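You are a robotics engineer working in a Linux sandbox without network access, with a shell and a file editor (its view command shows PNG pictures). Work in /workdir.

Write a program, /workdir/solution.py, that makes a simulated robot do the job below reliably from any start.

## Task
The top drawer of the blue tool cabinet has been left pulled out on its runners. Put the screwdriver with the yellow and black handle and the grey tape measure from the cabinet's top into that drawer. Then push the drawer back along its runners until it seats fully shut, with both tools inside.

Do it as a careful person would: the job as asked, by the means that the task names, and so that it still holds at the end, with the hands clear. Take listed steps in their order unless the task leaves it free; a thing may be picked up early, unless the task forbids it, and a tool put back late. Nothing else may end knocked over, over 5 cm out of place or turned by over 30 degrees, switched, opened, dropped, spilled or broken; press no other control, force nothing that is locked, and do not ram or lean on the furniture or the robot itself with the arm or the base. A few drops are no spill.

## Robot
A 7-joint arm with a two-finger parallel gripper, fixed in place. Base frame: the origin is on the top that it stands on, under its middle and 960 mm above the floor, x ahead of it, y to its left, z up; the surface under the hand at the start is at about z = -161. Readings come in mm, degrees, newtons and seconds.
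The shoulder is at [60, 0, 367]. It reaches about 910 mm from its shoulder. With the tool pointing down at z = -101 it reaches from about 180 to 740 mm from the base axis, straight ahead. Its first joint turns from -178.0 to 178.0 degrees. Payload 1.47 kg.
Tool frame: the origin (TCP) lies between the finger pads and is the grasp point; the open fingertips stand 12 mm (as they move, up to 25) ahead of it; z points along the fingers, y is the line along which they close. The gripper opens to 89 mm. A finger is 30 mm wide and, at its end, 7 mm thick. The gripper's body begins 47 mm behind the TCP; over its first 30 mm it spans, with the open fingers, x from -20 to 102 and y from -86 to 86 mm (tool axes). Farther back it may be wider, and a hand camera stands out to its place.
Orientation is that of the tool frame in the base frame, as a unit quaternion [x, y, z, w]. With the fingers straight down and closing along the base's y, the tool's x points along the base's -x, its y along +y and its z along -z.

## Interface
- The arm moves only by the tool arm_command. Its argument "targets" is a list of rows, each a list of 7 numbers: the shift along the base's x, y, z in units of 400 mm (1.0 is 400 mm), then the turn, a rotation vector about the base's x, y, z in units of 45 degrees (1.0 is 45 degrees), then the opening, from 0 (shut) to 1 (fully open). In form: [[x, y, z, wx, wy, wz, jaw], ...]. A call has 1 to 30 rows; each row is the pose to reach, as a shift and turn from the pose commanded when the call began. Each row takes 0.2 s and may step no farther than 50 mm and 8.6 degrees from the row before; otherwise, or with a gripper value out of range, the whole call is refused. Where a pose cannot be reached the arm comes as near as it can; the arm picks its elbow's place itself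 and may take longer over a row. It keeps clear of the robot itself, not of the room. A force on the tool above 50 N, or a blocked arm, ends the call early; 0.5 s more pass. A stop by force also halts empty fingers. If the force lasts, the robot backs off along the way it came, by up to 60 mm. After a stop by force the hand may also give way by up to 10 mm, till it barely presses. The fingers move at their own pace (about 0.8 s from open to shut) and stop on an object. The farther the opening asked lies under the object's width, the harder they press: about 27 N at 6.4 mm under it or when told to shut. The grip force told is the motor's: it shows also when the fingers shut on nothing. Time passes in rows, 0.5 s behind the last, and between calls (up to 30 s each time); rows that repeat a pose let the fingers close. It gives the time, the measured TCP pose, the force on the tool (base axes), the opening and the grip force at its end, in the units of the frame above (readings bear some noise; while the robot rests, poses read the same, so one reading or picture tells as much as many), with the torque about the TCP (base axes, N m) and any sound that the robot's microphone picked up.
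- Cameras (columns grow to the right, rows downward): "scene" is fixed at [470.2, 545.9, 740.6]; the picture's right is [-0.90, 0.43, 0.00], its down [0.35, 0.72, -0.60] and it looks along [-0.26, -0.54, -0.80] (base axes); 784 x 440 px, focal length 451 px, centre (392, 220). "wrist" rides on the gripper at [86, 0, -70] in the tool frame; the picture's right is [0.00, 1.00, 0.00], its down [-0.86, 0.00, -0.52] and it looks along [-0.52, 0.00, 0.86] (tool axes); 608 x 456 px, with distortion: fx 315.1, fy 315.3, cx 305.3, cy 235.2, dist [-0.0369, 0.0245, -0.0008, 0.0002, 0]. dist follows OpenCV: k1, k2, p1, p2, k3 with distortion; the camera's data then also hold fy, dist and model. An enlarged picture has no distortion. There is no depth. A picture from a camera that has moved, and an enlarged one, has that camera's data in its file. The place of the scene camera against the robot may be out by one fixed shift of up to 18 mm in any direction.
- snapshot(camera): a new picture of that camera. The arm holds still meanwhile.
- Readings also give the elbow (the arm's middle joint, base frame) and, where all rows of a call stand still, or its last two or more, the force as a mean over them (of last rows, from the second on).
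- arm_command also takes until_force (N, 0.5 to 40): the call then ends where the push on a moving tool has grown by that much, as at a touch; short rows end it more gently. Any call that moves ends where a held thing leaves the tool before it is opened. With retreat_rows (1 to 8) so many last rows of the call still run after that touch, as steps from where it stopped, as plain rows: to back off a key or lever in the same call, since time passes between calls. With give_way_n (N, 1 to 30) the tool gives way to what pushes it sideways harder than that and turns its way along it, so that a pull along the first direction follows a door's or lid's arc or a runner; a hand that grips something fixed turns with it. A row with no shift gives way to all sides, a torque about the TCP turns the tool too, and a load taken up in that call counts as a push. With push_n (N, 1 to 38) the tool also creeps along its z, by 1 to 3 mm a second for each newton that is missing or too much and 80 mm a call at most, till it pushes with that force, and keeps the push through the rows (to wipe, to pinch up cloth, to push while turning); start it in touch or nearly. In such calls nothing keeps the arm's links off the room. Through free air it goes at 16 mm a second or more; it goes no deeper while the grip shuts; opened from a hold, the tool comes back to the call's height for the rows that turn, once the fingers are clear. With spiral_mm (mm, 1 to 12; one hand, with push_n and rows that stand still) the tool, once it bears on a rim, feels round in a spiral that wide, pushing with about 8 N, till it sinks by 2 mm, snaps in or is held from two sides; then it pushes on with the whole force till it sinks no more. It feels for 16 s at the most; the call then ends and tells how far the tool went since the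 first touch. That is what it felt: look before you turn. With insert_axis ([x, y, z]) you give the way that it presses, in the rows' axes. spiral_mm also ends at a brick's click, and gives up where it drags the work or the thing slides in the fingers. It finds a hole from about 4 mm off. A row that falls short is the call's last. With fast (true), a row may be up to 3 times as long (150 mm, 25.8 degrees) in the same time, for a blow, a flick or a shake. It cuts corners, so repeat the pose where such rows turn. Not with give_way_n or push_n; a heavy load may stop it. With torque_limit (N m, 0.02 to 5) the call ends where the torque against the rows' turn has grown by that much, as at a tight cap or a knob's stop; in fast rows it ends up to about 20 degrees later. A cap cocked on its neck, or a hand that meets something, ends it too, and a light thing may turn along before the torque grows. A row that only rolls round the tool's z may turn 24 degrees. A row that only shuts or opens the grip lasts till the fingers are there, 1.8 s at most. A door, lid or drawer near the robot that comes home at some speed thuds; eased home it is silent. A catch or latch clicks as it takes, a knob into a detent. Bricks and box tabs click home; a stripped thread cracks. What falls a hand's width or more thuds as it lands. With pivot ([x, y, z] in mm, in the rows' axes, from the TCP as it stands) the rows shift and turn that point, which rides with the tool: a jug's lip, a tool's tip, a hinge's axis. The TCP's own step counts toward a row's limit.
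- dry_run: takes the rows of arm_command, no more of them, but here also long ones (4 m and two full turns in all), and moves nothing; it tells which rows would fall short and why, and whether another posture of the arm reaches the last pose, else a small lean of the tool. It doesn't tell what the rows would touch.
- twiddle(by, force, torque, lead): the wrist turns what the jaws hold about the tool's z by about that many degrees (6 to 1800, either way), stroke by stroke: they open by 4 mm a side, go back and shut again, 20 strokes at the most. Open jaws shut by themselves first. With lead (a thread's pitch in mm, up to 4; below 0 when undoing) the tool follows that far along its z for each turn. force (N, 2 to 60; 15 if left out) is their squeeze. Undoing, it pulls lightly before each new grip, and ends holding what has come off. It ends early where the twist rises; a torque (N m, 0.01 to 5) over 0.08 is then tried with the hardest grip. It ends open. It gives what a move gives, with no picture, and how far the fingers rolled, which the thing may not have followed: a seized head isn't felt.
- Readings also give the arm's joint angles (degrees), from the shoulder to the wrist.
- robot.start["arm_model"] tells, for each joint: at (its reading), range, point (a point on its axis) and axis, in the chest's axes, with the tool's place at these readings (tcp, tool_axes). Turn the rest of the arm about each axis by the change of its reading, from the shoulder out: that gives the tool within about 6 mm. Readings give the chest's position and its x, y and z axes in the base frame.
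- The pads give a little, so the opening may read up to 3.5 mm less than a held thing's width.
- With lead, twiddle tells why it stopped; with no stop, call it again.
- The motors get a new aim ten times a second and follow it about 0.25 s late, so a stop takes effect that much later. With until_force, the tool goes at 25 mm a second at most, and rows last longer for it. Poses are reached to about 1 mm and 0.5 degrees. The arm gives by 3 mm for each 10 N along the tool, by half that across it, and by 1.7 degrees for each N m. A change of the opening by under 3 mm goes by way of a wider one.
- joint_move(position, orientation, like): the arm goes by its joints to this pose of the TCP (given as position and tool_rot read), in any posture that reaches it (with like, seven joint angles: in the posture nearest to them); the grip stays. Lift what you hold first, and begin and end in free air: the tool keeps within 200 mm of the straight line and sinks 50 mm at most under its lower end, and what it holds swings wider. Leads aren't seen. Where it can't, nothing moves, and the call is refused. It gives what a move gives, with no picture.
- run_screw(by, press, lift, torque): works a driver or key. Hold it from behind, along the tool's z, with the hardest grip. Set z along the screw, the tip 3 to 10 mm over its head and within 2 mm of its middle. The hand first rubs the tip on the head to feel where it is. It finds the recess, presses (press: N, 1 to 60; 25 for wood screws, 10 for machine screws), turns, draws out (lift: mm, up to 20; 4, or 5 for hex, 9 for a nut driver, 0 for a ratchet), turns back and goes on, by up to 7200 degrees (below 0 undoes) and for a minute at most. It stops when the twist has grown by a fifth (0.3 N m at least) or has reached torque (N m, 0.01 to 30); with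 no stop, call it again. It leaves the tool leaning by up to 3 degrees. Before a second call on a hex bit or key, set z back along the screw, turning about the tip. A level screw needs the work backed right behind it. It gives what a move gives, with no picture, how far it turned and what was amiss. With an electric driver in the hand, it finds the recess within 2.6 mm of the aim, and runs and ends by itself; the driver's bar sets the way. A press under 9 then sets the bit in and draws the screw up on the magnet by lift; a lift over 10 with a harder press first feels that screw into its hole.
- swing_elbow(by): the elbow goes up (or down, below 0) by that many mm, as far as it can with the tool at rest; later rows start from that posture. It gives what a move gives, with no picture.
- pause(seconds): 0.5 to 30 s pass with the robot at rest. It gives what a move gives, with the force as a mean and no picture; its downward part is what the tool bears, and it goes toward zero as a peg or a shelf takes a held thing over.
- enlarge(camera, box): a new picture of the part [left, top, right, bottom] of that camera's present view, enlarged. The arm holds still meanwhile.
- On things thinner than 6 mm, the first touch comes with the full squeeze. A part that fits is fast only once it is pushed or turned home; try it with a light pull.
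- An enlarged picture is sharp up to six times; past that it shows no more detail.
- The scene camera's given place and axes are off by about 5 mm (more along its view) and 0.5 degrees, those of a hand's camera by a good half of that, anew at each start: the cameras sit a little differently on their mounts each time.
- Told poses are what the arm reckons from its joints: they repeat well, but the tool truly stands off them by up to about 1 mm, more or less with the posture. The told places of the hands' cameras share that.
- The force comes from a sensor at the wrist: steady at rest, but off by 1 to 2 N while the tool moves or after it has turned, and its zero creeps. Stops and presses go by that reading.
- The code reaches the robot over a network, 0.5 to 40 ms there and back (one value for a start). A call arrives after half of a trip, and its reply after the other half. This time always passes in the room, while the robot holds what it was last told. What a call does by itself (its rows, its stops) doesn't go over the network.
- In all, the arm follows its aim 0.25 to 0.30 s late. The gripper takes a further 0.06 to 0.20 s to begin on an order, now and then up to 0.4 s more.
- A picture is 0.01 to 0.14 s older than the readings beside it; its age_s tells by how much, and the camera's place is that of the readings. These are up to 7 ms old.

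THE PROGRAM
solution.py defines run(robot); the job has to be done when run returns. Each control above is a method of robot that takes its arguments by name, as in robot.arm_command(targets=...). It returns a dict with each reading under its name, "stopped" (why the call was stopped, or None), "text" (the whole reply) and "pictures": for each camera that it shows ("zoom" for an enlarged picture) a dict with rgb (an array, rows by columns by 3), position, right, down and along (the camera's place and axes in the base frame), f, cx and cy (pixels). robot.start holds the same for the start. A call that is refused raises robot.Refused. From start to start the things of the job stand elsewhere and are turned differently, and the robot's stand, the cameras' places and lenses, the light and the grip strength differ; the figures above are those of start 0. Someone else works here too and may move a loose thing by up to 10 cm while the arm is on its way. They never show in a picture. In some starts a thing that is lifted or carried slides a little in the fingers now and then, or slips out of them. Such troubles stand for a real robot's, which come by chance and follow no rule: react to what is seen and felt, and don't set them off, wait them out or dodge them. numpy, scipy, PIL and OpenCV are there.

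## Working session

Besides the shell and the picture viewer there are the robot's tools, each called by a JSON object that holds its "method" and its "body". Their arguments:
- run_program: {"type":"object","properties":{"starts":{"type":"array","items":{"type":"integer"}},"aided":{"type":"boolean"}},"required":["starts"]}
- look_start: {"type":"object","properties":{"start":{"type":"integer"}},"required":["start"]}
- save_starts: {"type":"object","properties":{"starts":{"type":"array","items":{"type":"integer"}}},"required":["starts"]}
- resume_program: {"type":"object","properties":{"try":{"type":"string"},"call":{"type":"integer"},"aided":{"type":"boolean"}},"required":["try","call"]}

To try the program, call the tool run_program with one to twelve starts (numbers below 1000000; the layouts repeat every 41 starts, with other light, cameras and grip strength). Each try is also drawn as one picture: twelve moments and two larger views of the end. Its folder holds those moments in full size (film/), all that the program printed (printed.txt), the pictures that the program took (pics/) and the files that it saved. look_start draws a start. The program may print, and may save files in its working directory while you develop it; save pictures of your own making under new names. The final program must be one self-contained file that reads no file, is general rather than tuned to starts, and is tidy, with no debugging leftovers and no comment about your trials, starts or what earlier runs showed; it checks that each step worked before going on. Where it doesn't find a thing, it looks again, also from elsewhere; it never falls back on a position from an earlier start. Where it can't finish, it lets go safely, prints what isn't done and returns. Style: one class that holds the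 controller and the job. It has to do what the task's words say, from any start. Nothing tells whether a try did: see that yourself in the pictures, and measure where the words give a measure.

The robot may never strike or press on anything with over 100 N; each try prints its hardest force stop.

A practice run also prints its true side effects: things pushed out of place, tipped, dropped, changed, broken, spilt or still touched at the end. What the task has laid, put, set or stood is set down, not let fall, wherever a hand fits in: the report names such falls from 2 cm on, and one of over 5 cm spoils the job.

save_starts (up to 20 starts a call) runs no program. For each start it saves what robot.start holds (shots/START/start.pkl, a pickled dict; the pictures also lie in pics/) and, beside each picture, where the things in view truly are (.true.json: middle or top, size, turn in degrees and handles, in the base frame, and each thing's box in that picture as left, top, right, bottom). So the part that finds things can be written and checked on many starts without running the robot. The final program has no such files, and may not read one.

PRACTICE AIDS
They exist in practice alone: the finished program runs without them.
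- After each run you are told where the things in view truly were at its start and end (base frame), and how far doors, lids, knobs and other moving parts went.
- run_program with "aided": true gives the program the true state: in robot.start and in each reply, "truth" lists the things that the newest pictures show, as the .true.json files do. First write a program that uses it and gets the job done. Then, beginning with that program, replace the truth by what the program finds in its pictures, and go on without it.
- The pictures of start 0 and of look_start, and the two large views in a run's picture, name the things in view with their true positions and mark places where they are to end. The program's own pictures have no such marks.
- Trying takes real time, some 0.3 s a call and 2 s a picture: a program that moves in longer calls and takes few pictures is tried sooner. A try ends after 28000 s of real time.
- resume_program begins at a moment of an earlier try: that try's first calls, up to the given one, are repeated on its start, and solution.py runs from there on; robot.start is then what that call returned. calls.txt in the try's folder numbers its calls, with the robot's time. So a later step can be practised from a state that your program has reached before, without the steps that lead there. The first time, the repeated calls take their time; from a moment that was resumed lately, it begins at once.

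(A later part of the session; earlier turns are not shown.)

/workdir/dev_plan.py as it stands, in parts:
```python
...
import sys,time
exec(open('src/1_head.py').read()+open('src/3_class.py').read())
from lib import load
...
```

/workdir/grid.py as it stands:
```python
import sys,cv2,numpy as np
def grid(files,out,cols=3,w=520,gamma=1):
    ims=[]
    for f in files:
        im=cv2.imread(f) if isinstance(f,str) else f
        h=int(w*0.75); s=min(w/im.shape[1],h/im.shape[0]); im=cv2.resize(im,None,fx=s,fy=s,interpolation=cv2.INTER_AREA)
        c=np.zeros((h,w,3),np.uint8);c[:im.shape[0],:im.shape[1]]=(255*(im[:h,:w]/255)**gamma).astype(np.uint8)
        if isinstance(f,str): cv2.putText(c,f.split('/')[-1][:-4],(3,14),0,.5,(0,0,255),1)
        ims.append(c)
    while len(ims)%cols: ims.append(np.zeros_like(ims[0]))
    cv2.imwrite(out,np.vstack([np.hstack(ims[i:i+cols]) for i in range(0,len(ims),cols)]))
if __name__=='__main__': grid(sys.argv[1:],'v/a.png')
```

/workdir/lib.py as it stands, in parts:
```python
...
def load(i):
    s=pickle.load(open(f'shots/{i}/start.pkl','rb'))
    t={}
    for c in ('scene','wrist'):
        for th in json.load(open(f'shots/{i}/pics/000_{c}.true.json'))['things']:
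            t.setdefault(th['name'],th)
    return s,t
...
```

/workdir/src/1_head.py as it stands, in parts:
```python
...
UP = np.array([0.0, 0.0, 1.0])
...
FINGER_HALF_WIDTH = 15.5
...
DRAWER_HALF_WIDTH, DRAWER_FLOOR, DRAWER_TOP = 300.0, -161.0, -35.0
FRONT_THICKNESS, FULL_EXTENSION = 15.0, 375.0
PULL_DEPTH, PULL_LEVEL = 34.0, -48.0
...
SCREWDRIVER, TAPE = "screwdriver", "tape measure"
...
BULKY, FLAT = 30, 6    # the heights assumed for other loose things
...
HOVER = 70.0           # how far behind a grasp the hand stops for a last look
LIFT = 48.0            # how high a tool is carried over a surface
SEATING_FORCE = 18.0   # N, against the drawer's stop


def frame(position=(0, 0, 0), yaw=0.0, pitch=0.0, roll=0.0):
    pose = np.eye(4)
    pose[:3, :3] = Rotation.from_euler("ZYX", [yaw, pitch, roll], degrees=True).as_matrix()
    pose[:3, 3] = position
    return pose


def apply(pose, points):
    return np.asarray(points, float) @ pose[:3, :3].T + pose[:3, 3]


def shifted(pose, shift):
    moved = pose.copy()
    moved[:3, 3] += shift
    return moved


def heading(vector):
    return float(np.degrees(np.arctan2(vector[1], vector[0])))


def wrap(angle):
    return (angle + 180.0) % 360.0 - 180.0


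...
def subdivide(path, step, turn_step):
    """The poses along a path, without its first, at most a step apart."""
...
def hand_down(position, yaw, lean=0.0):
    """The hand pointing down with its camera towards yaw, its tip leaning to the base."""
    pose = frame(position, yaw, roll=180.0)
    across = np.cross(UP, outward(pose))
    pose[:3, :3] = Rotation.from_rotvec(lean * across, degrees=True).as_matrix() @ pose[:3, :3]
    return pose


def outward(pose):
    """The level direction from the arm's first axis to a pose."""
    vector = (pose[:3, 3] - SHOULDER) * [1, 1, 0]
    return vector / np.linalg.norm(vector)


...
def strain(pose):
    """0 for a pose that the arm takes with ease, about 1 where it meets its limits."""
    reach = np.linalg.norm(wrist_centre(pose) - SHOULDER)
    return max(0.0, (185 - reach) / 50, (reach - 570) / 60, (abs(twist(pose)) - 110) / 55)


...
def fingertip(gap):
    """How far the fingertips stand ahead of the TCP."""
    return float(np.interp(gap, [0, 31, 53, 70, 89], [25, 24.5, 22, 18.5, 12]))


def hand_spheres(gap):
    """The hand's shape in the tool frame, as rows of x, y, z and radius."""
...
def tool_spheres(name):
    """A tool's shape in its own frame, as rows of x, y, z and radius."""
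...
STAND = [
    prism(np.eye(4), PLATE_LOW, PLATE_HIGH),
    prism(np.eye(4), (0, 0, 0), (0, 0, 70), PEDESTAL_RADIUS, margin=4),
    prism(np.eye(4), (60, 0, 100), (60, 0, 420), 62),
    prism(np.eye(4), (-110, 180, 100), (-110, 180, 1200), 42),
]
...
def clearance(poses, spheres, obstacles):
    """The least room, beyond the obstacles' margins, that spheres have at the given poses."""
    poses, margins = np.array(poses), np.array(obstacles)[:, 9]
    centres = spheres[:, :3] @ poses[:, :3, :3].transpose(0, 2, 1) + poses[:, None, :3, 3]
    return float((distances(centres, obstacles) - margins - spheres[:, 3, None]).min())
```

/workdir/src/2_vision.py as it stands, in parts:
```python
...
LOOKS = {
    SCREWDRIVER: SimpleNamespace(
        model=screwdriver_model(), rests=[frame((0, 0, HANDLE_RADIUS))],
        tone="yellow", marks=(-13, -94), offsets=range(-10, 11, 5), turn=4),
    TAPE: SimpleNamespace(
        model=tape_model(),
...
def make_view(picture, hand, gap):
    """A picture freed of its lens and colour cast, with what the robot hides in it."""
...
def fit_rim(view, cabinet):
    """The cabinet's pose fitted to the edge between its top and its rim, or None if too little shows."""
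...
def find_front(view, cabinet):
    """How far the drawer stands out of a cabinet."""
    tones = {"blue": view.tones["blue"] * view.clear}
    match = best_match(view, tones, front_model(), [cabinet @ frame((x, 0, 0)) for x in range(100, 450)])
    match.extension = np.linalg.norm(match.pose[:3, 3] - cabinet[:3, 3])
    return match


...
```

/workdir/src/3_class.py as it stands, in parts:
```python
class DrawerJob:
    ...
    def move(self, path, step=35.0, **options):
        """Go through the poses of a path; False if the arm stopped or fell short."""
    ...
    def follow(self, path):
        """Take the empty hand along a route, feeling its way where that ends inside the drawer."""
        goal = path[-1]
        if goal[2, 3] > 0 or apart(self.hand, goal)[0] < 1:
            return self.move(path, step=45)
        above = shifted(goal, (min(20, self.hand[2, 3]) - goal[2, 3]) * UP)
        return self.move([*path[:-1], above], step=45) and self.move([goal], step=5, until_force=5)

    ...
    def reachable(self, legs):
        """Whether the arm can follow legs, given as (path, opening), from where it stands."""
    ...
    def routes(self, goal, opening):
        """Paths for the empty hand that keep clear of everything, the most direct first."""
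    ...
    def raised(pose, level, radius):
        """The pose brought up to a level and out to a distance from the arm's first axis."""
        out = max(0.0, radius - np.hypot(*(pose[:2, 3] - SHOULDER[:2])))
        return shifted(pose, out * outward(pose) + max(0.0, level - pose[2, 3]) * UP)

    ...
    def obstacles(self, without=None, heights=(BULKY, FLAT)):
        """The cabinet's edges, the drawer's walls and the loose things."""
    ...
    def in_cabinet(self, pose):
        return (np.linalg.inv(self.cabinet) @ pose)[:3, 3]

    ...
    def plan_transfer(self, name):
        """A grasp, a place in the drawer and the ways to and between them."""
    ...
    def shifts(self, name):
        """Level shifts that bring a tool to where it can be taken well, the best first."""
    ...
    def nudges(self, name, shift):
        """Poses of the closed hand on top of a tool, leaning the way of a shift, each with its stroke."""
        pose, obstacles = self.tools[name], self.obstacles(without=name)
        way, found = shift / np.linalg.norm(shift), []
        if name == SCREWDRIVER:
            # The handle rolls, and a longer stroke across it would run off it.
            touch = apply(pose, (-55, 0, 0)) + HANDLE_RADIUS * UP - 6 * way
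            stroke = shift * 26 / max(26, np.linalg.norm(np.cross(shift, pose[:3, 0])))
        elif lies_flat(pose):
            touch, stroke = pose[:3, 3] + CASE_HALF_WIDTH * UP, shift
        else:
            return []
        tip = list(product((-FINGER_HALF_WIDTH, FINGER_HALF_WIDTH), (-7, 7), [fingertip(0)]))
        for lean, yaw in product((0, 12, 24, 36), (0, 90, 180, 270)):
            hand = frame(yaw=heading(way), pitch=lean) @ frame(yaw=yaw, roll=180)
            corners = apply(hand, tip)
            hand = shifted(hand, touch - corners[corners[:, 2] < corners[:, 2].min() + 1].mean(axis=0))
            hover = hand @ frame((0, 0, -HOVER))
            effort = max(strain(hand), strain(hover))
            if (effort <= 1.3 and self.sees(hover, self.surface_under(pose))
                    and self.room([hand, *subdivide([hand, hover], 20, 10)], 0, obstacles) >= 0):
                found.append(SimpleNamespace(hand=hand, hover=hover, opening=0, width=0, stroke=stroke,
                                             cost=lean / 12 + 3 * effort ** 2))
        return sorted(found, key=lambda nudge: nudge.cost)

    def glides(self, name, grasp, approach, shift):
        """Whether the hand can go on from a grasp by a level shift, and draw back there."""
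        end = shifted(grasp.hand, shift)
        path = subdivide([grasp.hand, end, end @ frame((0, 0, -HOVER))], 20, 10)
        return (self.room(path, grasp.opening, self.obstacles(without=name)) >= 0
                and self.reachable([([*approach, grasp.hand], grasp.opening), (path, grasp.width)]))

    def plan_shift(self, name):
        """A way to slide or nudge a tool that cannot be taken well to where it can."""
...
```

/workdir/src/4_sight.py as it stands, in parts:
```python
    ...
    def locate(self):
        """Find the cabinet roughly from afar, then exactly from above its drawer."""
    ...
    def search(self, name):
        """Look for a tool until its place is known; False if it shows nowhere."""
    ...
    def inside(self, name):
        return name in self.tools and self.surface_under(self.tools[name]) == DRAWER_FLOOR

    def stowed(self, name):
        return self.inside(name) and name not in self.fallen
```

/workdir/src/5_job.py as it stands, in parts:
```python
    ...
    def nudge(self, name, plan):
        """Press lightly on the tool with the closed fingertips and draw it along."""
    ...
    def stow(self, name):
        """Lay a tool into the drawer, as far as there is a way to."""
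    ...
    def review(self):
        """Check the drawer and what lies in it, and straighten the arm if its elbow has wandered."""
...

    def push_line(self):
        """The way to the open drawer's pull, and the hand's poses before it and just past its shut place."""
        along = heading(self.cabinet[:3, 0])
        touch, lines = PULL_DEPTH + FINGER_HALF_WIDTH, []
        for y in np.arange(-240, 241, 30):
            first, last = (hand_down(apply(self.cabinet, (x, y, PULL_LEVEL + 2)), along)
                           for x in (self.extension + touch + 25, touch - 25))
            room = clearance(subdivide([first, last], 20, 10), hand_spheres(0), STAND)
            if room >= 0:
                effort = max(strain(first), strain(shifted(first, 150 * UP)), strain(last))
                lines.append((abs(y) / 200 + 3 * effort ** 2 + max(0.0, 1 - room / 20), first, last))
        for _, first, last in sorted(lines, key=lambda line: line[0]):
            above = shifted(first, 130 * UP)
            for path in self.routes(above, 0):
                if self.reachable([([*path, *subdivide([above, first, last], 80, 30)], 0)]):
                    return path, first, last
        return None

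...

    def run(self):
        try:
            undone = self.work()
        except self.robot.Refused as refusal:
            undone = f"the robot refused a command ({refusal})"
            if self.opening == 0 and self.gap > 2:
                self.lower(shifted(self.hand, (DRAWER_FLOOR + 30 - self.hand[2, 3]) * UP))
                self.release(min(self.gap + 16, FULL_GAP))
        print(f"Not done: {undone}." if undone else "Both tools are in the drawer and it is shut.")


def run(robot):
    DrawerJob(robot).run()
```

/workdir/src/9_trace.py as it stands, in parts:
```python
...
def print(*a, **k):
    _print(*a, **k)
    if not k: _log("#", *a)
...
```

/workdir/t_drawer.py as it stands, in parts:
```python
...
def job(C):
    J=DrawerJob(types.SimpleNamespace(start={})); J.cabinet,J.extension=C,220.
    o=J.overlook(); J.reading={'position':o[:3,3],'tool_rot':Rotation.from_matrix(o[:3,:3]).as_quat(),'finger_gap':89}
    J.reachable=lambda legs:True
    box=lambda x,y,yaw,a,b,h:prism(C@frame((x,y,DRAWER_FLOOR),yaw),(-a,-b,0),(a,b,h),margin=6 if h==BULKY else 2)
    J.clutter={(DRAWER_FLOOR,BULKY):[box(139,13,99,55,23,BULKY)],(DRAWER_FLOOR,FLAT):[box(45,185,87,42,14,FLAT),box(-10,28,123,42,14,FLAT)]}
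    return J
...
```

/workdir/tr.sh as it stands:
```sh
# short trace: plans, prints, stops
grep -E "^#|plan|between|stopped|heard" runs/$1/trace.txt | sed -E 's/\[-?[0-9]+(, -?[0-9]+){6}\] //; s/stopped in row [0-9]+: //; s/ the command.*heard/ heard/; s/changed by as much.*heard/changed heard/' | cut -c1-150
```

{"method": "run_program", "body": {"starts": [91,92,93,94,95,96,97,98,99,100,101,102]}}

```text
start 91: the program ran to its end; ended at 120 s after 63 calls; force stops 0; side effects: none; picture: runs/025_start91/film.png
truly, at the start (base frame, mm): cross screwdriver middle [296.0, 2.0, 15.0], turned -80.0 degrees; top tool cabinet drawer middle [388.0, 176.0, -119.0], slid to 220.0 (shut 0.0, open 375.0); tape measure middle [358.0, -241.0, 33.0], turned -86.0 degrees; hex key set middle [407.0, 214.0, -147.0], turned 144.0 degrees
truly, at the end (base frame, mm): top tool cabinet drawer middle [233.0, 21.0, -119.0], slid to -0.0 (shut 0.0, open 375.0)
truly, parts that move: top tool cabinet drawer slides from 0 (shut) to 375 (open) mm: 220 at the start, -0 to 220 on the way, -0 at the end; second tool cabinet drawer slides from 0 (shut) to 375 (open) mm: 0 at the start, 0 to 0 on the way, 0 at the end
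Both tools are in the drawer and it is shut.

start 92: the program ran to its end; ended at 186 s after 120 calls; force stops 0; side effects: none; picture: runs/025_start92/film.png
truly, at the start (base frame, mm): cross screwdriver middle [216.0, -188.0, 15.0], turned 147.0 degrees; top tool cabinet drawer middle [318.0, 35.0, -119.0], slid to 220.0 (shut 0.0, open 375.0); tape measure middle [-37.0, -261.0, 33.0], turned 1.0 degrees; hex key set middle [336.0, 73.0, -147.0], turned 144.0 degrees; insulating tape middle [69.0, -351.0, 10.0], turned 135.0 degrees
truly, at the end (base frame, mm): top tool cabinet drawer middle [162.0, -121.0, -119.0], slid to -0.0 (shut 0.0, open 375.0)
truly, parts that move: top tool cabinet drawer slides from 0 (shut) to 375 (open) mm: 220 at the start, -0 to 220 on the way, -0 at the end
The screwdriver is not between the fingers; looking again.
The screwdriver slipped out of the fingers; looking for it.
The tape measure slipped out of the fingers; looking for it.
Both tools are in the drawer and it is shut.

start 93: the program ran to its end; ended at 118 s after 62 calls; force stops 0; side effects: none; picture: runs/025_start93/film.png
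truly, at the start (base frame, mm): cross screwdriver middle [231.0, 30.0, 15.0], turned 148.0 degrees; top tool cabinet drawer middle [353.0, 212.0, -119.0], slid to 220.0 (shut 0.0, open 375.0); tape measure middle [262.0, -182.0, 33.0], turned 16.0 degrees
truly, at the end (base frame, mm): top tool cabinet drawer middle [197.0, 56.0, -119.0], slid to -0.0 (shut 0.0, open 375.0)
truly, parts that move: top tool cabinet drawer slides from 0 (shut) to 375 (open) mm: 220 at the start, -0 to 220 on the way, -0 at the end
Both tools are in the drawer and it is shut.

start 94: the program ran to its end; ended at 141 s after 76 calls; force stops 0; side effects: none; picture: runs/025_start94/film.png
truly, at the start (base frame, mm): cross screwdriver middle [347.0, -14.0, 15.0], turned -142.0 degrees; top tool cabinet drawer middle [200.0, -249.0, -119.0], slid to 220.0 (shut 0.0, open 375.0); tape measure middle [218.0, 31.0, 33.0], turned 96.0 degrees; hex key set middle [214.0, -289.0, -147.0], turned 9.0 degrees; hex key middle [385.0, -192.0, -159.0], turned -3.0 degrees
truly, at the end (base frame, mm): top tool cabinet drawer middle [200.0, -29.0, -119.0], slid to -0.0 (shut 0.0, open 375.0)
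truly, parts that move: top tool cabinet drawer slides from 0 (shut) to 375 (open) mm: 220 at the start, -0 to 220 on the way, -0 at the end
The screwdriver slipped out of the fingers; looking for it.
Both tools are in the drawer and it is shut.

start 95: the program ran to its end; ended at 133 s after 73 calls; force stops 0; side effects: none; picture: runs/025_start95/film.png
truly, at the start (base frame, mm): cross screwdriver middle [449.0, -120.0, 15.0], turned 54.0 degrees; top tool cabinet drawer middle [459.0, 176.0, -119.0], slid to 220.0 (shut 0.0, open 375.0); tape measure middle [299.0, 3.0, 33.0], turned 170.0 degrees
truly, at the end (base frame, mm): top tool cabinet drawer middle [303.0, 21.0, -119.0], slid to -0.0 (shut 0.0, open 375.0)
truly, parts that move: top tool cabinet drawer slides from 0 (shut) to 375 (open) mm: 220 at the start, -0 to 220 on the way, -0 at the end
The screwdriver is not between the fingers; looking again.
Both tools are in the drawer and it is shut.

start 96: the program ran to its end; ended at 155 s after 89 calls; force stops 0; side effects: none; picture: runs/025_start96/film.png
truly, at the start (base frame, mm): cross screwdriver middle [315.0, -58.0, 15.0], turned 28.0 degrees; top tool cabinet drawer middle [200.0, -349.0, -119.0], slid to 220.0 (shut 0.0, open 375.0); tape measure middle [223.0, 135.0, 33.0], turned -106.0 degrees; hex key set middle [214.0, -389.0, -147.0], turned 9.0 degrees
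truly, at the end (base frame, mm): top tool cabinet drawer middle [200.0, -129.0, -119.0], slid to -0.0 (shut 0.0, open 375.0)
truly, parts that move: top tool cabinet drawer slides from 0 (shut) to 375 (open) mm: 220 at the start, -0 to 220 on the way, -0 at the end
The tape measure slipped out of the fingers; looking for it.
Both tools are in the drawer and it is shut.

start 97: the program ran to its end; ended at 146 s after 82 calls; force stops 0; side effects: none; picture: runs/025_start97/film.png
truly, at the start (base frame, mm): cross screwdriver middle [192.0, 79.0, 15.0], turned 149.0 degrees; top tool cabinet drawer middle [388.0, 176.0, -119.0], slid to 220.0 (shut 0.0, open 375.0); tape measure middle [243.0, -287.0, 33.0], turned -81.0 degrees; insulating tape middle [160.0, -231.0, 10.0], turned 135.0 degrees
truly, at the end (base frame, mm): top tool cabinet drawer middle [233.0, 21.0, -119.0], slid to -0.0 (shut 0.0, open 375.0)
truly, parts that move: top tool cabinet drawer slides from 0 (shut) to 375 (open) mm: 220 at the start, -0 to 220 on the way, -0 at the end; second tool cabinet drawer slides from 0 (shut) to 375 (open) mm: 0 at the start, 0 to 0 on the way, 0 at the end
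The screwdriver slipped out of the fingers; looking for it.
Not done: the drawer did not seat.

start 98: the program ran to its end; ended at 125 s after 60 calls; force stops 0; side effects: none; picture: runs/025_start98/film.png
truly, at the start (base frame, mm): cross screwdriver middle [355.0, 3.0, 15.0], turned -58.0 degrees; top tool cabinet drawer middle [200.0, -249.0, -119.0], slid to 220.0 (shut 0.0, open 375.0); tape measure middle [244.0, 82.0, 33.0], turned 84.0 degrees
truly, at the end (base frame, mm): top tool cabinet drawer middle [200.0, -29.0, -119.0], slid to -0.0 (shut 0.0, open 375.0)
truly, parts that move: top tool cabinet drawer slides from 0 (shut) to 375 (open) mm: 220 at the start, -0 to 220 on the way, -0 at the end
Both tools are in the drawer and it is shut.

start 99: the program ran to its end; ended at 120 s after 62 calls; force stops 0; side effects: none; picture: runs/025_start99/film.png
truly, at the start (base frame, mm): cross screwdriver middle [221.0, -158.0, 15.0], turned -145.0 degrees; top tool cabinet drawer middle [459.0, 176.0, -119.0], slid to 220.0 (shut 0.0, open 375.0); tape measure middle [425.0, -58.0, 33.0], turned 121.0 degrees; insulating tape middle [277.0, -373.0, 10.0], turned 135.0 degrees
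truly, at the end (base frame, mm): top tool cabinet drawer middle [303.0, 21.0, -119.0], slid to -0.0 (shut 0.0, open 375.0)
truly, parts that move: top tool cabinet drawer slides from 0 (shut) to 375 (open) mm: 220 at the start, -0 to 220 on the way, -0 at the end
Both tools are in the drawer and it is shut.

start 100: the program ran to its end; ended at 124 s after 64 calls; force stops 0; side effects: none; picture: runs/025_start100/film.png
truly, at the start (base frame, mm): cross screwdriver middle [260.0, -173.0, 15.0], turned 159.0 degrees; top tool cabinet drawer middle [318.0, 105.0, -119.0], slid to 220.0 (shut 0.0, open 375.0); tape measure middle [117.0, -338.0, 33.0], turned 19.0 degrees
truly, at the end (base frame, mm): top tool cabinet drawer middle [162.0, -50.0, -119.0], slid to -0.0 (shut 0.0, open 375.0)
truly, parts that move: top tool cabinet drawer slides from 0 (shut) to 375 (open) mm: 220 at the start, -0 to 220 on the way, -0 at the end
Both tools are in the drawer and it is shut.

start 101: the program ran to its end; ended at 232 s after 122 calls; force stops 0; side effects: none; picture: runs/025_start101/film.png
truly, at the start (base frame, mm): cross screwdriver middle [230.0, -35.0, 15.0], turned 62.0 degrees; top tool cabinet drawer middle [388.0, 176.0, -119.0], slid to 220.0 (shut 0.0, open 375.0); tape measure middle [246.0, -196.0, 33.0], turned 41.0 degrees; insulating tape middle [279.0, -301.0, 10.0], turned 135.0 degrees
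truly, at the end (base frame, mm): top tool cabinet drawer middle [233.0, 21.0, -119.0], slid to -0.0 (shut 0.0, open 375.0)
truly, parts that move: top tool cabinet drawer slides from 0 (shut) to 375 (open) mm: 220 at the start, -0 to 220 on the way, -0 at the end
The screwdriver slipped out of the fingers; looking for it.
The screwdriver slipped out of the fingers; looking for it.
Both tools are in the drawer and it is shut.

start 102: the program ran to its end; ended at 240 s after 154 calls; force stops 0; side effects: none; picture: runs/025_start102/film.png
truly, at the start (base frame, mm): cross screwdriver middle [354.0, -30.0, 15.0], turned -9.0 degrees; top tool cabinet drawer middle [200.0, 249.0, -119.0], slid to 220.0 (shut 0.0, open 375.0); tape measure middle [149.0, -224.0, 33.0], turned -151.0 degrees
truly, at the end (base frame, mm): top tool cabinet drawer middle [200.0, 29.0, -119.0], slid to -0.0 (shut 0.0, open 375.0)
truly, parts that move: top tool cabinet drawer slides from 0 (shut) to 375 (open) mm: 220 at the start, -0 to 220 on the way, -0 at the end; second tool cabinet drawer slides from 0 (shut) to 375 (open) mm: 0 at the start, 0 to 0 on the way, 0 at the end; third tool cabinet drawer slides from 0 (shut) to 375 (open) mm: 0 at the start, 0 to 0 on the way, 0 at the end
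The tape measure slipped out of the fingers; looking for it.
The tape measure slipped out of the fingers; looking for it.
The tape measure slipped out of the fingers; looking for it.
Both tools are in the drawer and it is shut.
```

```bash
cd /workdir && tail -12 runs/025_start97/trace.txt | sed -E 's/\[-?[0-9]+(, -?[0-9]+){6}\] //' | cut -c1-170; cat > /tmp/seat.py <<'E'
import glob,re,numpy as np
for f in sorted(glob.glob('runs/02[2-9]_*/trace.txt')+glob.glob('runs/03*/trace.txt')):
    L=open(f).read().split('\n')
    cab=[l for l in L if l.startswith('cabinet')]
    if not cab: continue
    m=re.findall(r'-?\d+\.?\d*',cab[0]);c=np.array(m[:2],float);a=np.radians(float(m[2]))
    A=[l for l in L if l.startswith('   . arm')]
    out=[]
    for l in A[-3:-2]:
        p=np.array(re.findall(r'\[(.*?)\]',l)[0].split(','),float)
        out.append('%.1f%s%s'%((p[:2]-c)@[np.cos(a),np.sin(a)]-49.5,'S' if 'stopped' in l else '-','c' if 'click' in l else '-'))
    print(f.split('start')[1].split('/')[0],*out,m[3][:3],end=' | ')
E
python3 /tmp/seat.py
```

```text
       screw -161 0.50 [ 390.  110. -146.] 154
       tape  -161 0.63 [ 278.  258. -128.] -62
   . arm 7 123.2 [519.8, 305.2, 84.1] F [-0.3, -0.2, 0.2] gap 0.0 
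   . arm 22 128.2 [520.2, 305.5, -22.3] F [-0.1, 0.2, -0.3] gap 0.0 
   . arm 5 129.7 [520.4, 304.0, -46.3] F [0.0, 0.4, 0.3] gap 0.0 
   . arm 22 134.7 [445.6, 230.6, -43.9] F [4.9, 1.8, 0.2] gap 0.0 
   . arm 22 139.9 [362.5, 150.6, -45.8] F [2.9, 1.5, 2.7] gap 0.0 
   . arm 20 142.4 [352.8, 141.8, -46.7] F [1.0, -0.1, 0.7] gap 0.0 stopped in row 10: the force on the tool changed by as much  heard: click
   . arm 3 143.6 [377.8, 166.6, -47.9] F [-0.2, -0.1, 0.0] gap 0.0 
   . arm 7 145.6 [377.8, 166.3, 170.5] F [0.2, -0.6, 0.5] gap 0.0 
# Not done: the drawer did not seat.
cabinet [310.7  99.3] 44.5 219.00000000000003
56 3.0Sc 221 | 57 -3.9Sc 220 | 58 3.2Sc 221 | 59 -2.4Sc 216 | 60 1.3Sc 219 | 61 -0.6Sc 219 | 62 2.0Sc 221 | 63 1.6Sc 220 | 64 -2.5Sc 219 | 65 3.1Sc 220 | 66 0.4Sc 219 | 67 -1.3Sc 219 | 68 7.1Sc 220 | 69 75.8-- 219 | 70 -1.5Sc 218 | 71 1.1Sc 220 | 72 0.1Sc 221 | 73 0.9Sc 221 | 74 3.6Sc 221 | 75 0.9Sc 221 | 76 2.7Sc 220 | 77 0.4Sc 221 | 78 -0.1Sc 220 | 79 -2.9Sc 220 | 69 1.1Sc 219 | 80 -2.1Sc 220 | 81 1.1Sc 220 | 82 -0.6Sc 221 | 83 1.8Sc 221 | 84 4.5Sc 220 | 85 -0.2Sc 220 | 86 2.8Sc 222 | 87 4.8Sc 221 | 88 0.8Sc 221 | 89 1.0Sc 220 | 90 -2.0Sc 220 | 100 -1.8Sc 222 | 101 1.3Sc 219 | 102 -1.9Sc 219 | 91 3.6Sc 220 | 92 -0.1Sc 219 | 93 -0.6Sc 221 | 94 1.0Sc 219 | 95 2.7Sc 220 | 96 -1.3Sc 221 | 97 10.3Sc 219 | 98 -1.8Sc 218 | 99 0.7Sc 222 | 
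```

```bash
cd /workdir && cat > /tmp/cab.py <<'E'
import glob,pickle
exec(open('src/1_head.py').read()+open('src/2_vision.py').read())
CABS=pickle.load(open('cabs.pkl','rb'))
E_=[]
for f in sorted(glob.glob('runs/02[2-5]_*/shots.pkl')):
    n=int(f.split('start')[1].split('/')[0])
    if n%41==40: continue
    S=pickle.load(open(f,'rb'));s=S[0];T=CABS[n%41]
    v=make_view(s['pic'],s['hand'],s['gap']);C=fit_rim(v,s['cabinet'])
    e=np.linalg.inv(T)@C;fr=find_front(v,C)
    E_.append((*e[:2,3],heading(e[:3,0]),fr.extension+e[0,3]-220))
    if abs(e[:2,3]).max()>4.5: print(n,np.round(E_[-1],1))
E_=np.array(E_);print(E_.mean(0).round(1),E_.std(0).round(1))
E
OMP_NUM_THREADS=1 python3 /tmp/cab.py; OMP_NUM_THREADS=1 python3 t_over.py 025_start97:0:c 023_start68:0:c
```

```text
61 [0.8 5.9 0.1 0.8]
66 [-0.6  8.   0.5 -2.6]
68 [-6.1  1.9 -0.2 -5.1]
69 [-1.6 -5.9 -0.5 -1.6]
70 [ 1.2 10.7 -0.2  0.2]
69 [-1.3 -5.3 -0.4 -1.3]
89 [-0.9 -5.2 -0.5 -0.9]
97 [-9.6  0.4 -0.5 -9.6]
[-0.5  0.3 -0.2 -0.1] [2.5 3.3 0.3 2.5]
025_start97:0:c 0.39255197372222206 220.00000000000006
023_start68:0:c 0.4782202761495958 220.99999999999997
```

View /workdir/v/a.png

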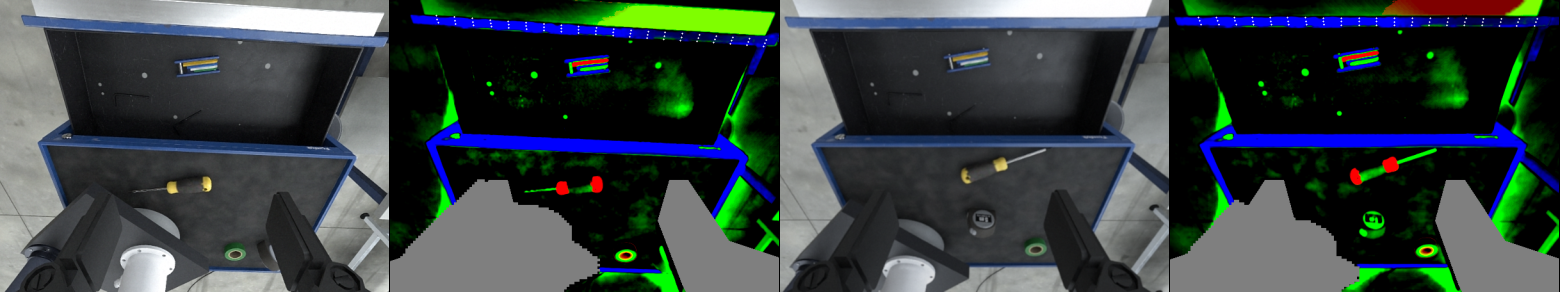

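```bash
cd /workdir && for r in 025_start101 025_start102 025_start92 024_start89; do echo == $r; sh tr.sh $r | grep -v "the force on the tool changed" | sed -E 's/ +plan plan_//; s/array//; s/ +/ /g' | cut -c1-110; done
```

```text
== 025_start101
transfer screwdriver 0.7s ('cost 2.9', 'put', ([ 103., -126., -127.]))
transfer screwdriver 0.7s ('cost 2.9', 'put', ([ 103., -194., -127.]))
 between screwdriver 0.55 [3.5 0. ]
 . arm 22 36.2 [530.0, 38.3, 30.9] F [-0.6, -0.3, -0.3] gap 0.0 the held thing left the tool; heard: thud
# The screwdriver slipped out of the fingers; looking for it.
transfer screwdriver 0.3s None
shift screwdriver 5.8s ('cost 5.2', 'slide', ([-18., -17., 0.]))
transfer screwdriver 0.3s None
shift screwdriver 6.1s ('cost 5.2', 'slide', ([ -6., -24., 0.]))
 between screwdriver 0.20 [2.8 0.5]
transfer screwdriver 0.8s ('cost 2.1', 'put', ([ 101., 136., -129.]))
transfer screwdriver 0.9s ('cost 2.1', 'put', ([ 101., 136., -129.]))
 between screwdriver 0.47 [1.5 0.5]
 . arm 14 98.5 [536.4, 49.5, -27.8] F [0.4, 0.7, 0.1] gap 0.0 the held thing left the tool; the commande
# The screwdriver slipped out of the fingers; looking for it.
transfer screwdriver 0.8s ('cost 2.4', 'put', ([ 101., 136., -129.]))
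transfer screwdriver 0.9s ('cost 2.4', 'put', ([ 101., 136., -129.]))
 between screwdriver 0.50 [0.5 1. ]
transfer tape measure 0.9s ('cost 0.6', 'put', ([ 103., -160., -108.]))
transfer tape measure 0.8s ('cost 0.8', 'put', ([ 102., -160., -108.]))
 between tape measure 0.54 [4. 2.]
# Both tools are in the drawer and it is shut.
== 025_start102
transfer screwdriver 0.8s ('cost 1.4', 'put', ([ 103., -121., -134.]))
transfer screwdriver 0.8s ('cost 1.4', 'put', ([ 103., -121., -134.]))
 between screwdriver 0.55 [0.7 0. ]
transfer tape measure 0.8s ('cost 0.8', 'put', ([ 88., -216., -108.]))
transfer tape measure 0.8s ('cost 0.8', 'put', ([ 88., -216., -108.]))
 between tape measure 0.42 [6. 4.5]
 . arm 22 71.9 [199.6, -221.2, 99.9] F [-0.7, -0.1, 0.2] gap 0.0 the held thing left the tool; the commande
# The tape measure slipped out of the fingers; looking for it.
transfer tape measure 0.8s ('cost 0.8', 'put', ([ 88., -216., -108.]))
transfer tape measure 0.8s ('cost 0.8', 'put', ([ 88., -216., -108.]))
 between tape measure 0.45 [2. 5.]
 . arm 22 96.2 [248.8, -200.7, 100.1] F [-0.4, 0.2, -0.1] gap 0.0 the held thing left the tool; the command
# The tape measure slipped out of the fingers; looking for it.
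transfer tape measure 0.9s ('cost 3.2', 'put', ([ 88., -216., -108.]))
transfer tape measure 35.8s None
shift tape measure 2.6s ('cost 3.0', 'slide', ([-25., -3., 0.]))
 between tape measure 0.43 [0.5 0. ]
transfer tape measure 0.8s ('cost 2.4', 'put', ([ 88., -216., -108.]))
transfer tape measure 0.8s ('cost 2.4', 'put', ([ 88., -216., -108.]))
 between tape measure 0.42 [8.5 2. ]
 . arm 20 173.1 [435.0, 39.2, 101.5] F [-0.4, 1.4, -0.3] gap 0.0 the held thing left the tool; the commande
# The tape measure slipped out of the fingers; looking for it.
transfer tape measure 0.8s ('cost 0.6', 'put', ([ 87., -200., -108.]))
transfer tape measure 0.8s ('cost 0.6', 'put', ([ 87., -200., -108.]))
 between tape measure 0.46 [2. 2.]
# Both tools are in the drawer and it is shut.
== 025_start92
transfer screwdriver 0.8s ('cost 1.4', 'put', ([ 102., -139., -134.]))
transfer screwdriver 0.7s ('cost 1.4', 'put', ([ 102., -139., -134.]))
 between screwdriver -0.77 [28.3 1.5]
# The screwdriver is not between the fingers; looking again.
transfer screwdriver 0.8s ('cost 1.4', 'put', ([ 102., -139., -134.]))
transfer screwdriver 0.8s ('cost 1.4', 'put', ([ 102., -119., -134.]))
 between screwdriver 0.59 [0.7 0. ]
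 . arm 12 44.4 [376.3, -104.5, 75.9] F [1.1, 0.1, -0.3] gap 0.0 the held thing left the tool; the command
# The screwdriver slipped out of the fingers; looking for it.
transfer screwdriver 0.8s ('cost 2.4', 'put', ([ 103., -139., -131.]))
transfer screwdriver 0.7s ('cost 2.4', 'put', ([ 104., -139., -131.]))
 between screwdriver 0.52 [2.9 0.5]
transfer tape measure 0.6s ('cost 0.6', 'put', ([ 102., 120., -108.]))
transfer tape measure 0.6s ('cost 0.6', 'put', ([ 102., 120., -108.]))
 between tape measure 0.90 [1.1 0.5]
 . arm 22 108.8 [45.0, -271.0, 102.1] F [0.0, 0.1, 0.1] gap 0.0 the held thing left the tool; the commande
# The tape measure slipped out of the fingers; looking for it.
transfer tape measure 0.6s ('cost 2.2', 'put', ([ 102., 140., -108.]))
transfer tape measure 0.6s ('cost 1.8', 'put', ([ 103., 116., -108.]))
 between tape measure 0.54 [1.1 1. ]
# Both tools are in the drawer and it is shut.
== 024_start89
transfer screwdriver 0.7s ('cost 3.0', 'put', ([ 83., -187., -127.]))
transfer screwdriver 0.7s ('cost 4.1', 'put', ([ 99., -166., -127.]))
transfer screwdriver 0.7s ('cost 4.1', 'put', ([ 99., -166., -127.]))
 between screwdriver -0.49 [23.5 2.5]
# The screwdriver is not between the fingers; looking again.
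transfer screwdriver 0.7s ('cost 2.7', 'put', ([ 108., -93., -131.]))
transfer screwdriver 0.8s ('cost 2.6', 'put', ([ 93., -95., -129.]))
 between screwdriver 0.28 [7.2 1. ]
 . arm 9 51.2 [306.3, -241.7, 81.1] F [0.9, 0.6, 0.3] gap 0.0 the held thing left the tool; the commande
# The screwdriver slipped out of the fingers; looking for it.
transfer screwdriver 0.7s ('cost 2.3', 'put', ([ 103., -102., -131.]))
transfer screwdriver 0.7s ('cost 2.3', 'put', ([ 102., -102., -131.]))
 between screwdriver 0.56 [0.5 0.5]
# The screwdriver slipped out of the fingers; looking for it.
transfer screwdriver 0.9s ('cost 1.6', 'put', ([ 103., 142., -131.]))
transfer screwdriver 0.9s ('cost 1.1', 'put', ([ 102., 199., -134.]))
 between screwdriver 0.43 [0.7 0. ]
transfer tape measure 0.9s ('cost 0.6', 'put', ([ 102., -160., -108.]))
transfer tape measure 0.9s ('cost 0.6', 'put', ([ 103., -160., -108.]))
 between tape measure 0.89 [1.1 0. ]
# Both tools are in the drawer and it is shut.
```

```bash
cd /workdir && grep -n "" runs/025_start102/trace.txt | sed -n '38,75p;118,135p' | cut -c1-170
```

```text
38:   . arm 18 61.1 [135.7, -235.2, 121.5] F [0.9, -0.4, -0.3] gap 61.5 [-28, -18, -59, 170, -10, 26, 69] 
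39:   . snapshot 7
40:       tape  0 0.68 [ 145. -223.   33.] -147
41:     plan plan_transfer tape measure 0.8s ('cost 0.8', 'put', array([  88., -216., -108.]))
42:   . arm 1 63.6 [130.0, -233.1, 121.4] F [0.6, 0.3, -0.1] gap 61.5 [-32, -18, -57, 171, -12, 26, 72] 
43:   . arm 14 67.0 [141.6, -226.8, 52.9] F [-0.1, -0.1, 0.2] gap 61.5 [53, -16, -136, 170, 1, 4, 63] 
44:   . snapshot 8
45:       between tape measure 0.42 [6.  4.5]
46:   . arm 1 68.5 [141.6, -226.7, 53.1] F [-0.2, 0.1, 1.7] gap 32.1 [53, -15, -136, 170, 1, 4, 63] 
47:   . arm 4 70.0 [141.3, -223.8, 101.8] F [0.1, -0.3, -2.5] gap 32.1 [-23, -11, -58, 172, 5, 19, 62] 
48:   . arm 22 71.9 [199.6, -221.2, 99.9] F [-0.7, -0.1, 0.2] gap 0.0 [-1, -6, -63, 169, 12, 17, 36] stopped in row 8: the held thing left the tool; the commande
49:# The tape measure slipped out of the fingers; looking for it.
50:   . arm 1 73.3 [199.2, -220.7, 99.8] F [-0.4, 0.0, -0.1] gap 47.7 [-1, -6, -63, 169, 12, 17, 36] 
51:   . arm 11 76.0 [199.1, -221.3, 150.2] F [0.1, 0.1, -0.2] gap 47.7 [-26, -23, -45, 169, -13, 32, 55] 
52:   . arm 1 76.7 [198.8, -221.3, 149.9] F [0.3, 0.0, -0.2] gap 47.7 [-26, -22, -45, 169, -13, 32, 55] 
53:   . arm 8 78.9 [216.3, -246.0, 189.9] F [-0.2, -0.1, -0.2] gap 47.7 [-18, -27, -44, 162, -28, 42, 21] 
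54:   . arm 1 80.2 [216.0, -246.7, 189.8] F [-0.3, -0.2, 0.2] gap 88.8 [-18, -27, -44, 162, -28, 42, 21] 
55:   . snapshot 9
56:       tape  0 0.62 [ 163. -221.   33.] -138
57:     plan plan_transfer tape measure 0.8s ('cost 0.8', 'put', array([  88., -216., -108.]))
58:   . arm 12 84.4 [148.6, -233.5, 121.5] F [0.3, 0.0, -0.2] gap 62.1 [-29, -15, -52, 169, -3, 27, 61] 
59:   . snapshot 10
60:       tape  0 0.73 [ 160. -219.   33.] -142
61:     plan plan_transfer tape measure 0.8s ('cost 0.8', 'put', array([  88., -216., -108.]))
62:   . arm 1 87.2 [145.7, -230.2, 121.5] F [0.5, -0.3, -0.1] gap 62.1 [-30, -16, -53, 170, -6, 26, 66] 
63:   . arm 14 90.5 [156.1, -221.7, 53.1] F [0.0, 0.0, 0.1] gap 62.1 [-11, 19, -49, 162, 77, 27, 8] 
64:   . snapshot 11
65:       between tape measure 0.45 [2. 5.]
66:   . arm 1 92.0 [156.3, -221.8, 53.0] F [0.1, 0.0, 0.3] gap 32.1 [-11, 19, -49, 162, 77, 27, 8] 
67:   . arm 4 93.5 [155.5, -221.5, 101.8] F [0.2, -0.1, -2.6] gap 32.1 [-18, -11, -60, 171, 5, 20, 60] 
68:   . arm 22 96.2 [248.8, -200.7, 100.1] F [-0.4, 0.2, -0.1] gap 0.0 [20, -3, -69, 167, 16, 16, 18] stopped in row 11: the held thing left the tool; the command
69:# The tape measure slipped out of the fingers; looking for it.
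70:   . arm 1 97.5 [248.7, -200.9, 100.0] F [-0.4, 0.2, 0.1] gap 47.7 [20, -3, -69, 167, 16, 16, 19] 
71:   . arm 6 99.2 [269.7, -222.9, 191.1] F [-0.7, -0.1, 0.0] gap 47.7 [-4, -24, -46, 159, -28, 42, 21] 
72:   . arm 1 100.5 [269.0, -222.8, 190.0] F [-0.7, 0.1, 0.2] gap 88.8 [-4, -24, -46, 159, -28, 42, 21] 
73:   . snapshot 12
74:       tape  0 0.58 [ 221. -218.   33.] -110
75:     plan plan_transfer tape measure 0.9s ('cost 3.2', 'put', array([  88., -216., -108.]))
118:       between tape measure 0.46 [2. 2.]
119:   . arm 1 189.0 [428.0, -22.7, 52.9] F [0.4, -0.4, 0.2] gap 32.1 [30, 24, -26, 146, 42, 16, -86] 
120:   . arm 4 190.4 [426.1, -22.4, 101.5] F [-0.4, 0.2, -2.5] gap 32.1 [43, 15, -42, 149, 27, 22, -75] 
121:   . arm 10 193.0 [400.7, 239.4, 101.9] F [0.1, 0.2, -2.3] gap 32.1 [71, 20, -33, 139, 26, 26, -35] 
122:   . arm 22 197.9 [401.2, 238.1, -8.0] F [0.0, -0.2, -2.6] gap 32.1 [55, 39, -14, 132, 44, 12, -49] 
123:   . arm 16 201.7 [400.0, 239.1, -88.3] F [-0.3, -0.2, -2.7] gap 32.1 [46, 54, -3, 124, 47, 3, -54] 
124:   . arm 13 204.3 [400.5, 239.3, -108.1] F [0.0, 0.2, -2.6] gap 32.1 [44, 58, -1, 121, 47, 2, -54] stopped in row 11: the force on the tool changed by as much 
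125:   . arm 1 205.2 [400.6, 239.3, -108.1] F [0.2, -0.3, 0.0] gap 47.7 [44, 58, -1, 121, 47, 2, -54] 
126:   . arm 10 207.8 [400.1, 238.8, -58.4] F [-0.1, 0.0, -0.1] gap 47.7 [48, 48, -6, 128, 45, 6, -52] 
127:   . arm 6 209.5 [400.1, 239.4, 90.3] F [0.4, -0.3, -0.4] gap 47.7 [69, 22, -30, 139, 28, 24, -36] 
128:   . snapshot 21
129:       screw -161 0.71 [ 363.  270. -146.] 20
130:       tape  -161 0.90 [ 402.  239. -128.] 51
131:   . arm 9 212.8 [201.1, 276.3, 299.3] F [0.1, 0.5, -0.3] gap 47.7 [89, -33, -23, 149, -14, 62, -14] 
132:   . arm 1 213.9 [200.8, 276.5, 299.8] F [-0.1, 0.0, -0.2] gap 88.8 [88, -33, -23, 149, -14, 62, -14] 
133:   . snapshot 22
134:       screw -161 0.82 [ 359.  273. -146.] 20
135:       tape  -161 0.35 [ 400.  240. -128.] 49
```

```bash
cd /workdir && cp -r src src_025 && python3 - <<'E'
p='src/3_class.py';s=open(p).read()
old=s[s.index("        tip = list(product((-FINGER_HALF_WIDTH"):s.index("    def glides")]
new='''        tip = list(product((-FINGER_HALF_WIDTH, FINGER_HALF_WIDTH), (-7, 7), [fingertip(0)]))
        # The fingertips bear with their lowest edge or, close by a wall, with their face behind that edge.
        stances = [*product((0, 12, 24, 36), (0, 90, 180, 270), [0]), *product([12], (0, 180), (14, 27))]
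        for lean, yaw, lead in stances:
            hand = frame(yaw=heading(way), pitch=lean) @ frame(yaw=yaw, roll=180)
            corners = apply(hand, tip)
            edge = corners[corners[:, 2] < corners[:, 2].min() + 1].mean(axis=0)
            hand = shifted(hand, touch + lead * (way - np.tan(np.radians(lean)) * UP) - edge)
            hover = hand @ frame((0, 0, -HOVER))
            effort = max(strain(hand), strain(hover))
            room = self.room([hand, *subdivide([hand, hover], 20, 10)], 0, obstacles)
            if effort <= 1.3 and room >= -7:
                found.append(SimpleNamespace(hand=hand, hover=hover, opening=0, width=0, stroke=stroke,
                                             cost=lean / 12 + lead / 8 + 3 * effort ** 2 + max(0.0, -room)))
        return sorted(found, key=lambda nudge: nudge.cost)

'''
s=s.replace(old,new)
s=s.replace('''        end = shifted(grasp.hand, shift)
        path = subdivide([grasp.hand, end, end @ frame((0, 0, -HOVER))], 20, 10)
        return (self.room(path, grasp.opening, self.obstacles(without=name)) >= 0
''','''        end, obstacles = shifted(grasp.hand, shift), self.obstacles(without=name)
        path = subdivide([grasp.hand, end, end @ frame((0, 0, -HOVER))], 20, 10)
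        return (self.room(path, grasp.opening, obstacles) >= min(0.0, self.room([grasp.hand], grasp.opening, obstacles))
''')
open(p,'w').write(s)

p='src/5_job.py';s=open(p).read()
old=s[s.index("    def push_line(self):"):s.index("    def run(self):")]
new='''    def push_line(self, start, end):
        """The closed hand's poses at two distances out of the cabinet, level with the pull, and the way there."""
        along, lines = heading(self.cabinet[:3, 0]), []
        for y in np.arange(-240, 241, 30):
            first, last = (hand_down(apply(self.cabinet, (x, y, PULL_LEVEL + 2)), along) for x in (start, end))
            room = clearance(subdivide([first, last], 20, 10), hand_spheres(0), STAND)
            if room >= 0:
                effort = max(strain(first), strain(shifted(first, 150 * UP)), strain(last))
                lines.append((abs(y) / 200 + 3 * effort ** 2 + max(0.0, 1 - room / 20), first, last))
        for _, first, last in sorted(lines, key=lambda line: line[0]):
            above = shifted(first, 130 * UP)
            for path in self.routes(above, 0):
                if self.reachable([([*path, *subdivide([above, first, last], 80, 30)], 0)]):
                    return SimpleNamespace(approach=path, first=first, last=last)
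        return None

    def shutting_line(self, extension):
        """The line from just before the open drawer's pull to just past its shut place."""
        return self.push_line(extension + SHUT_TOUCH + 25, SHUT_TOUCH - 25)

    def enter(self, line):
        """Take the closed hand to the start of a line; True if nothing was in the way."""
        self.opening = 0
        return self.follow(line.approach) and self.move([line.first], step=5, until_force=5)

    def open_wider(self, length=70.0):
        """Draw the drawer farther out, with the closed fingers behind its front, if it can be shut from there."""
        touch, way = self.extension - FRONT_THICKNESS - FINGER_HALF_WIDTH, self.cabinet[:3, 0]
        if self.extension + length > FULL_EXTENSION or not self.shutting_line(self.extension + length):
            return
        if not (line := self.push_line(touch - 25, touch + length)):
            return
        if self.enter(line):
            self.move([line.last], step=5, until_force=SEATING_FORCE)
            drawn = max(0.0, self.in_cabinet(self.hand)[0] - touch)
            self.extension += drawn
            self.heights.pop(DRAWER_FLOOR, None)
            self.tools.update({name: shifted(self.tools[name], drawn * way) for name in LOOKS if self.inside(name)})
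            self.move([shifted(self.hand, -20 * way)], step=10)
        self.move([self.raised(self.hand, 100, 0)])

    def shut(self):
        """Push the drawer home with the closed fingers; True if it then sits at its stop."""
        if not (line := self.shutting_line(self.extension)):
            return False
        way, seated = self.cabinet[:3, 0], False
        if self.enter(line):
            if self.move([shifted(line.last, 50 * way)], step=5, until_force=SEATING_FORCE):
                self.move([line.last], step=2.5, until_force=SEATING_FORCE - 5)
            left = self.in_cabinet(self.hand)[0] - SHUT_TOUCH
            seated = bool(self.reading["stopped"]) and left < (20 if "click" in self.reading["text"] else 6)
            self.move([shifted(self.hand, 35 * way)], step=15)
        self.move([self.raised(self.hand, 170, 0)])
        return seated

    def under_top(self, name):
        """Whether a tool that fell may have rolled back under the cabinet's top."""
        if name not in self.tools:
            return name in self.fallen
        points = apply(np.linalg.inv(self.cabinet) @ self.tools[name], tool_spheres(name)[:, :3])
        return name in self.fallen and self.inside(name) and points[:, 0].min() < 50

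    def work(self):
        """Do the job; gives what is not done, or None."""
        if not self.locate():
            return "the cabinet with its open drawer was not found"
        for name in LOOKS:
            self.search(name)
        for name in [*LOOKS] * 3:
            if not self.stowed(name):
                self.stow(name)
                if self.under_top(name):
                    self.open_wider()
                self.review()
        missing = [name for name in LOOKS if not self.inside(name)]
        if missing:
            return f"the {' and the '.join(missing)} could not be put into the drawer, which is left open"
        if not any(self.shut() for _ in range(2)):
            return "the drawer did not seat"
        if self.fallen:
            return f"the {' and the '.join(self.fallen)} fell into the drawer and could not be laid down again"
        return None

'''
s=s.replace(old,new)
open(p,'w').write(s)
p='src/1_head.py';s=open(p).read()
s=s.replace("SEATING_FORCE = 18.0   # N, against the drawer's stop\n","SEATING_FORCE = 18.0   # N, against the drawer's stop\nSHUT_TOUCH = PULL_DEPTH + FINGER_HALF_WIDTH  # the TCP's x when the fingers touch the shut drawer's pull\n")
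open(p,'w').write(s)
E
grep -n "click" runs/025_start97/calls.txt | cut -c1-600 | tail -2
cat > /tmp/d2.py <<'E'
import sys
sys.argv=['x'];__name__='m'
exec(open('t_drawer.py').read())
rng=np.random.default_rng(3)
for x in (170,180,189):
    res=''
    while len(res)<8:
        J=job(CABS[rng.integers(40)]);name=SCREWDRIVER
        pose=J.cabinet@frame((x,rng.uniform(-230,230),DRAWER_FLOOR),rng.uniform(0,360))@LOOKS[name].rests[0]@frame((42,0,0))
        if strain(hand_down(pose[:3,3],heading(outward(pose))))>.5: continue
        if clearance([pose],tool_spheres(name),J.obstacles(heights=[BULKY]))<-11: continue
        J.tools[name]=pose
        if J.plan_transfer(name): res+='T';continue
        p=J.plan_shift(name)
        res+=p.act.__name__[0] if p else '-'
        if not p: print('   ',J.in_cabinet(pose).round(),round(wrap(heading(pose[:3,0])-heading(J.cabinet[:3,0]))),len(J.shifts(name)))
    print(x,res,flush=True)
E
OMP_NUM_THREADS=1 timeout 570 python3 /tmp/d2.py
```

```text
    [ 159.  131. -146.] 105 0
    [ 171.   72. -146.] -89 0
    [ 168.  115. -146.] -92 0
    [ 177.   31. -146.] -80 0
    [ 177.  -75. -146.] 80 0
170 -n-n-s--
    [ 178.  -48. -146.] 93 0
    [ 175.    6. -146.] -97 0
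    [ 174.   28. -146.] 98 0
    [ 172.  133. -146.] 101 0
    [ 181.   36. -146.] -89 0
180 ---nn--n
    [ 188.   22. -146.] 91 0
    [ 189.  -13. -146.] -89 0
    [ 190.  -77. -146.] 89 0
    [ 191. -128. -146.] -87 1
    [ 189.  129. -146.] 90 0
    [ 190.  166. -146.] -88 0
    [ 191.  -60. -146.] 87 0
189 -------n
```

```bash
cd /workdir && sed -i 's/^        J.tools\[name\]=pose$/        if clearance([shifted(pose,-k*J.cabinet[:3,0]) for k in (0,25,50)],tool_spheres(name),J.clutter[DRAWER_FLOOR,BULKY])<-6: continue\n&/' /tmp/d2.py && OMP_NUM_THREADS=1 timeout 570 python3 /tmp/d2.py; tail -5 runs/025_start97/calls.txt | cut -c1-300
```

```text
170 nnsnnnns
    [ 172.  172. -146.] -100 1
180 nnnnnn-n
    [ 188.  194. -146.] 91 0
    [ 188. -198. -146.] -91 2
189 n-nnnnn-
78 134.7 s arm_command
79 139.9 s arm_command
80 142.4 s arm_command
81 143.6 s arm_command
82 145.6 s arm_command
```

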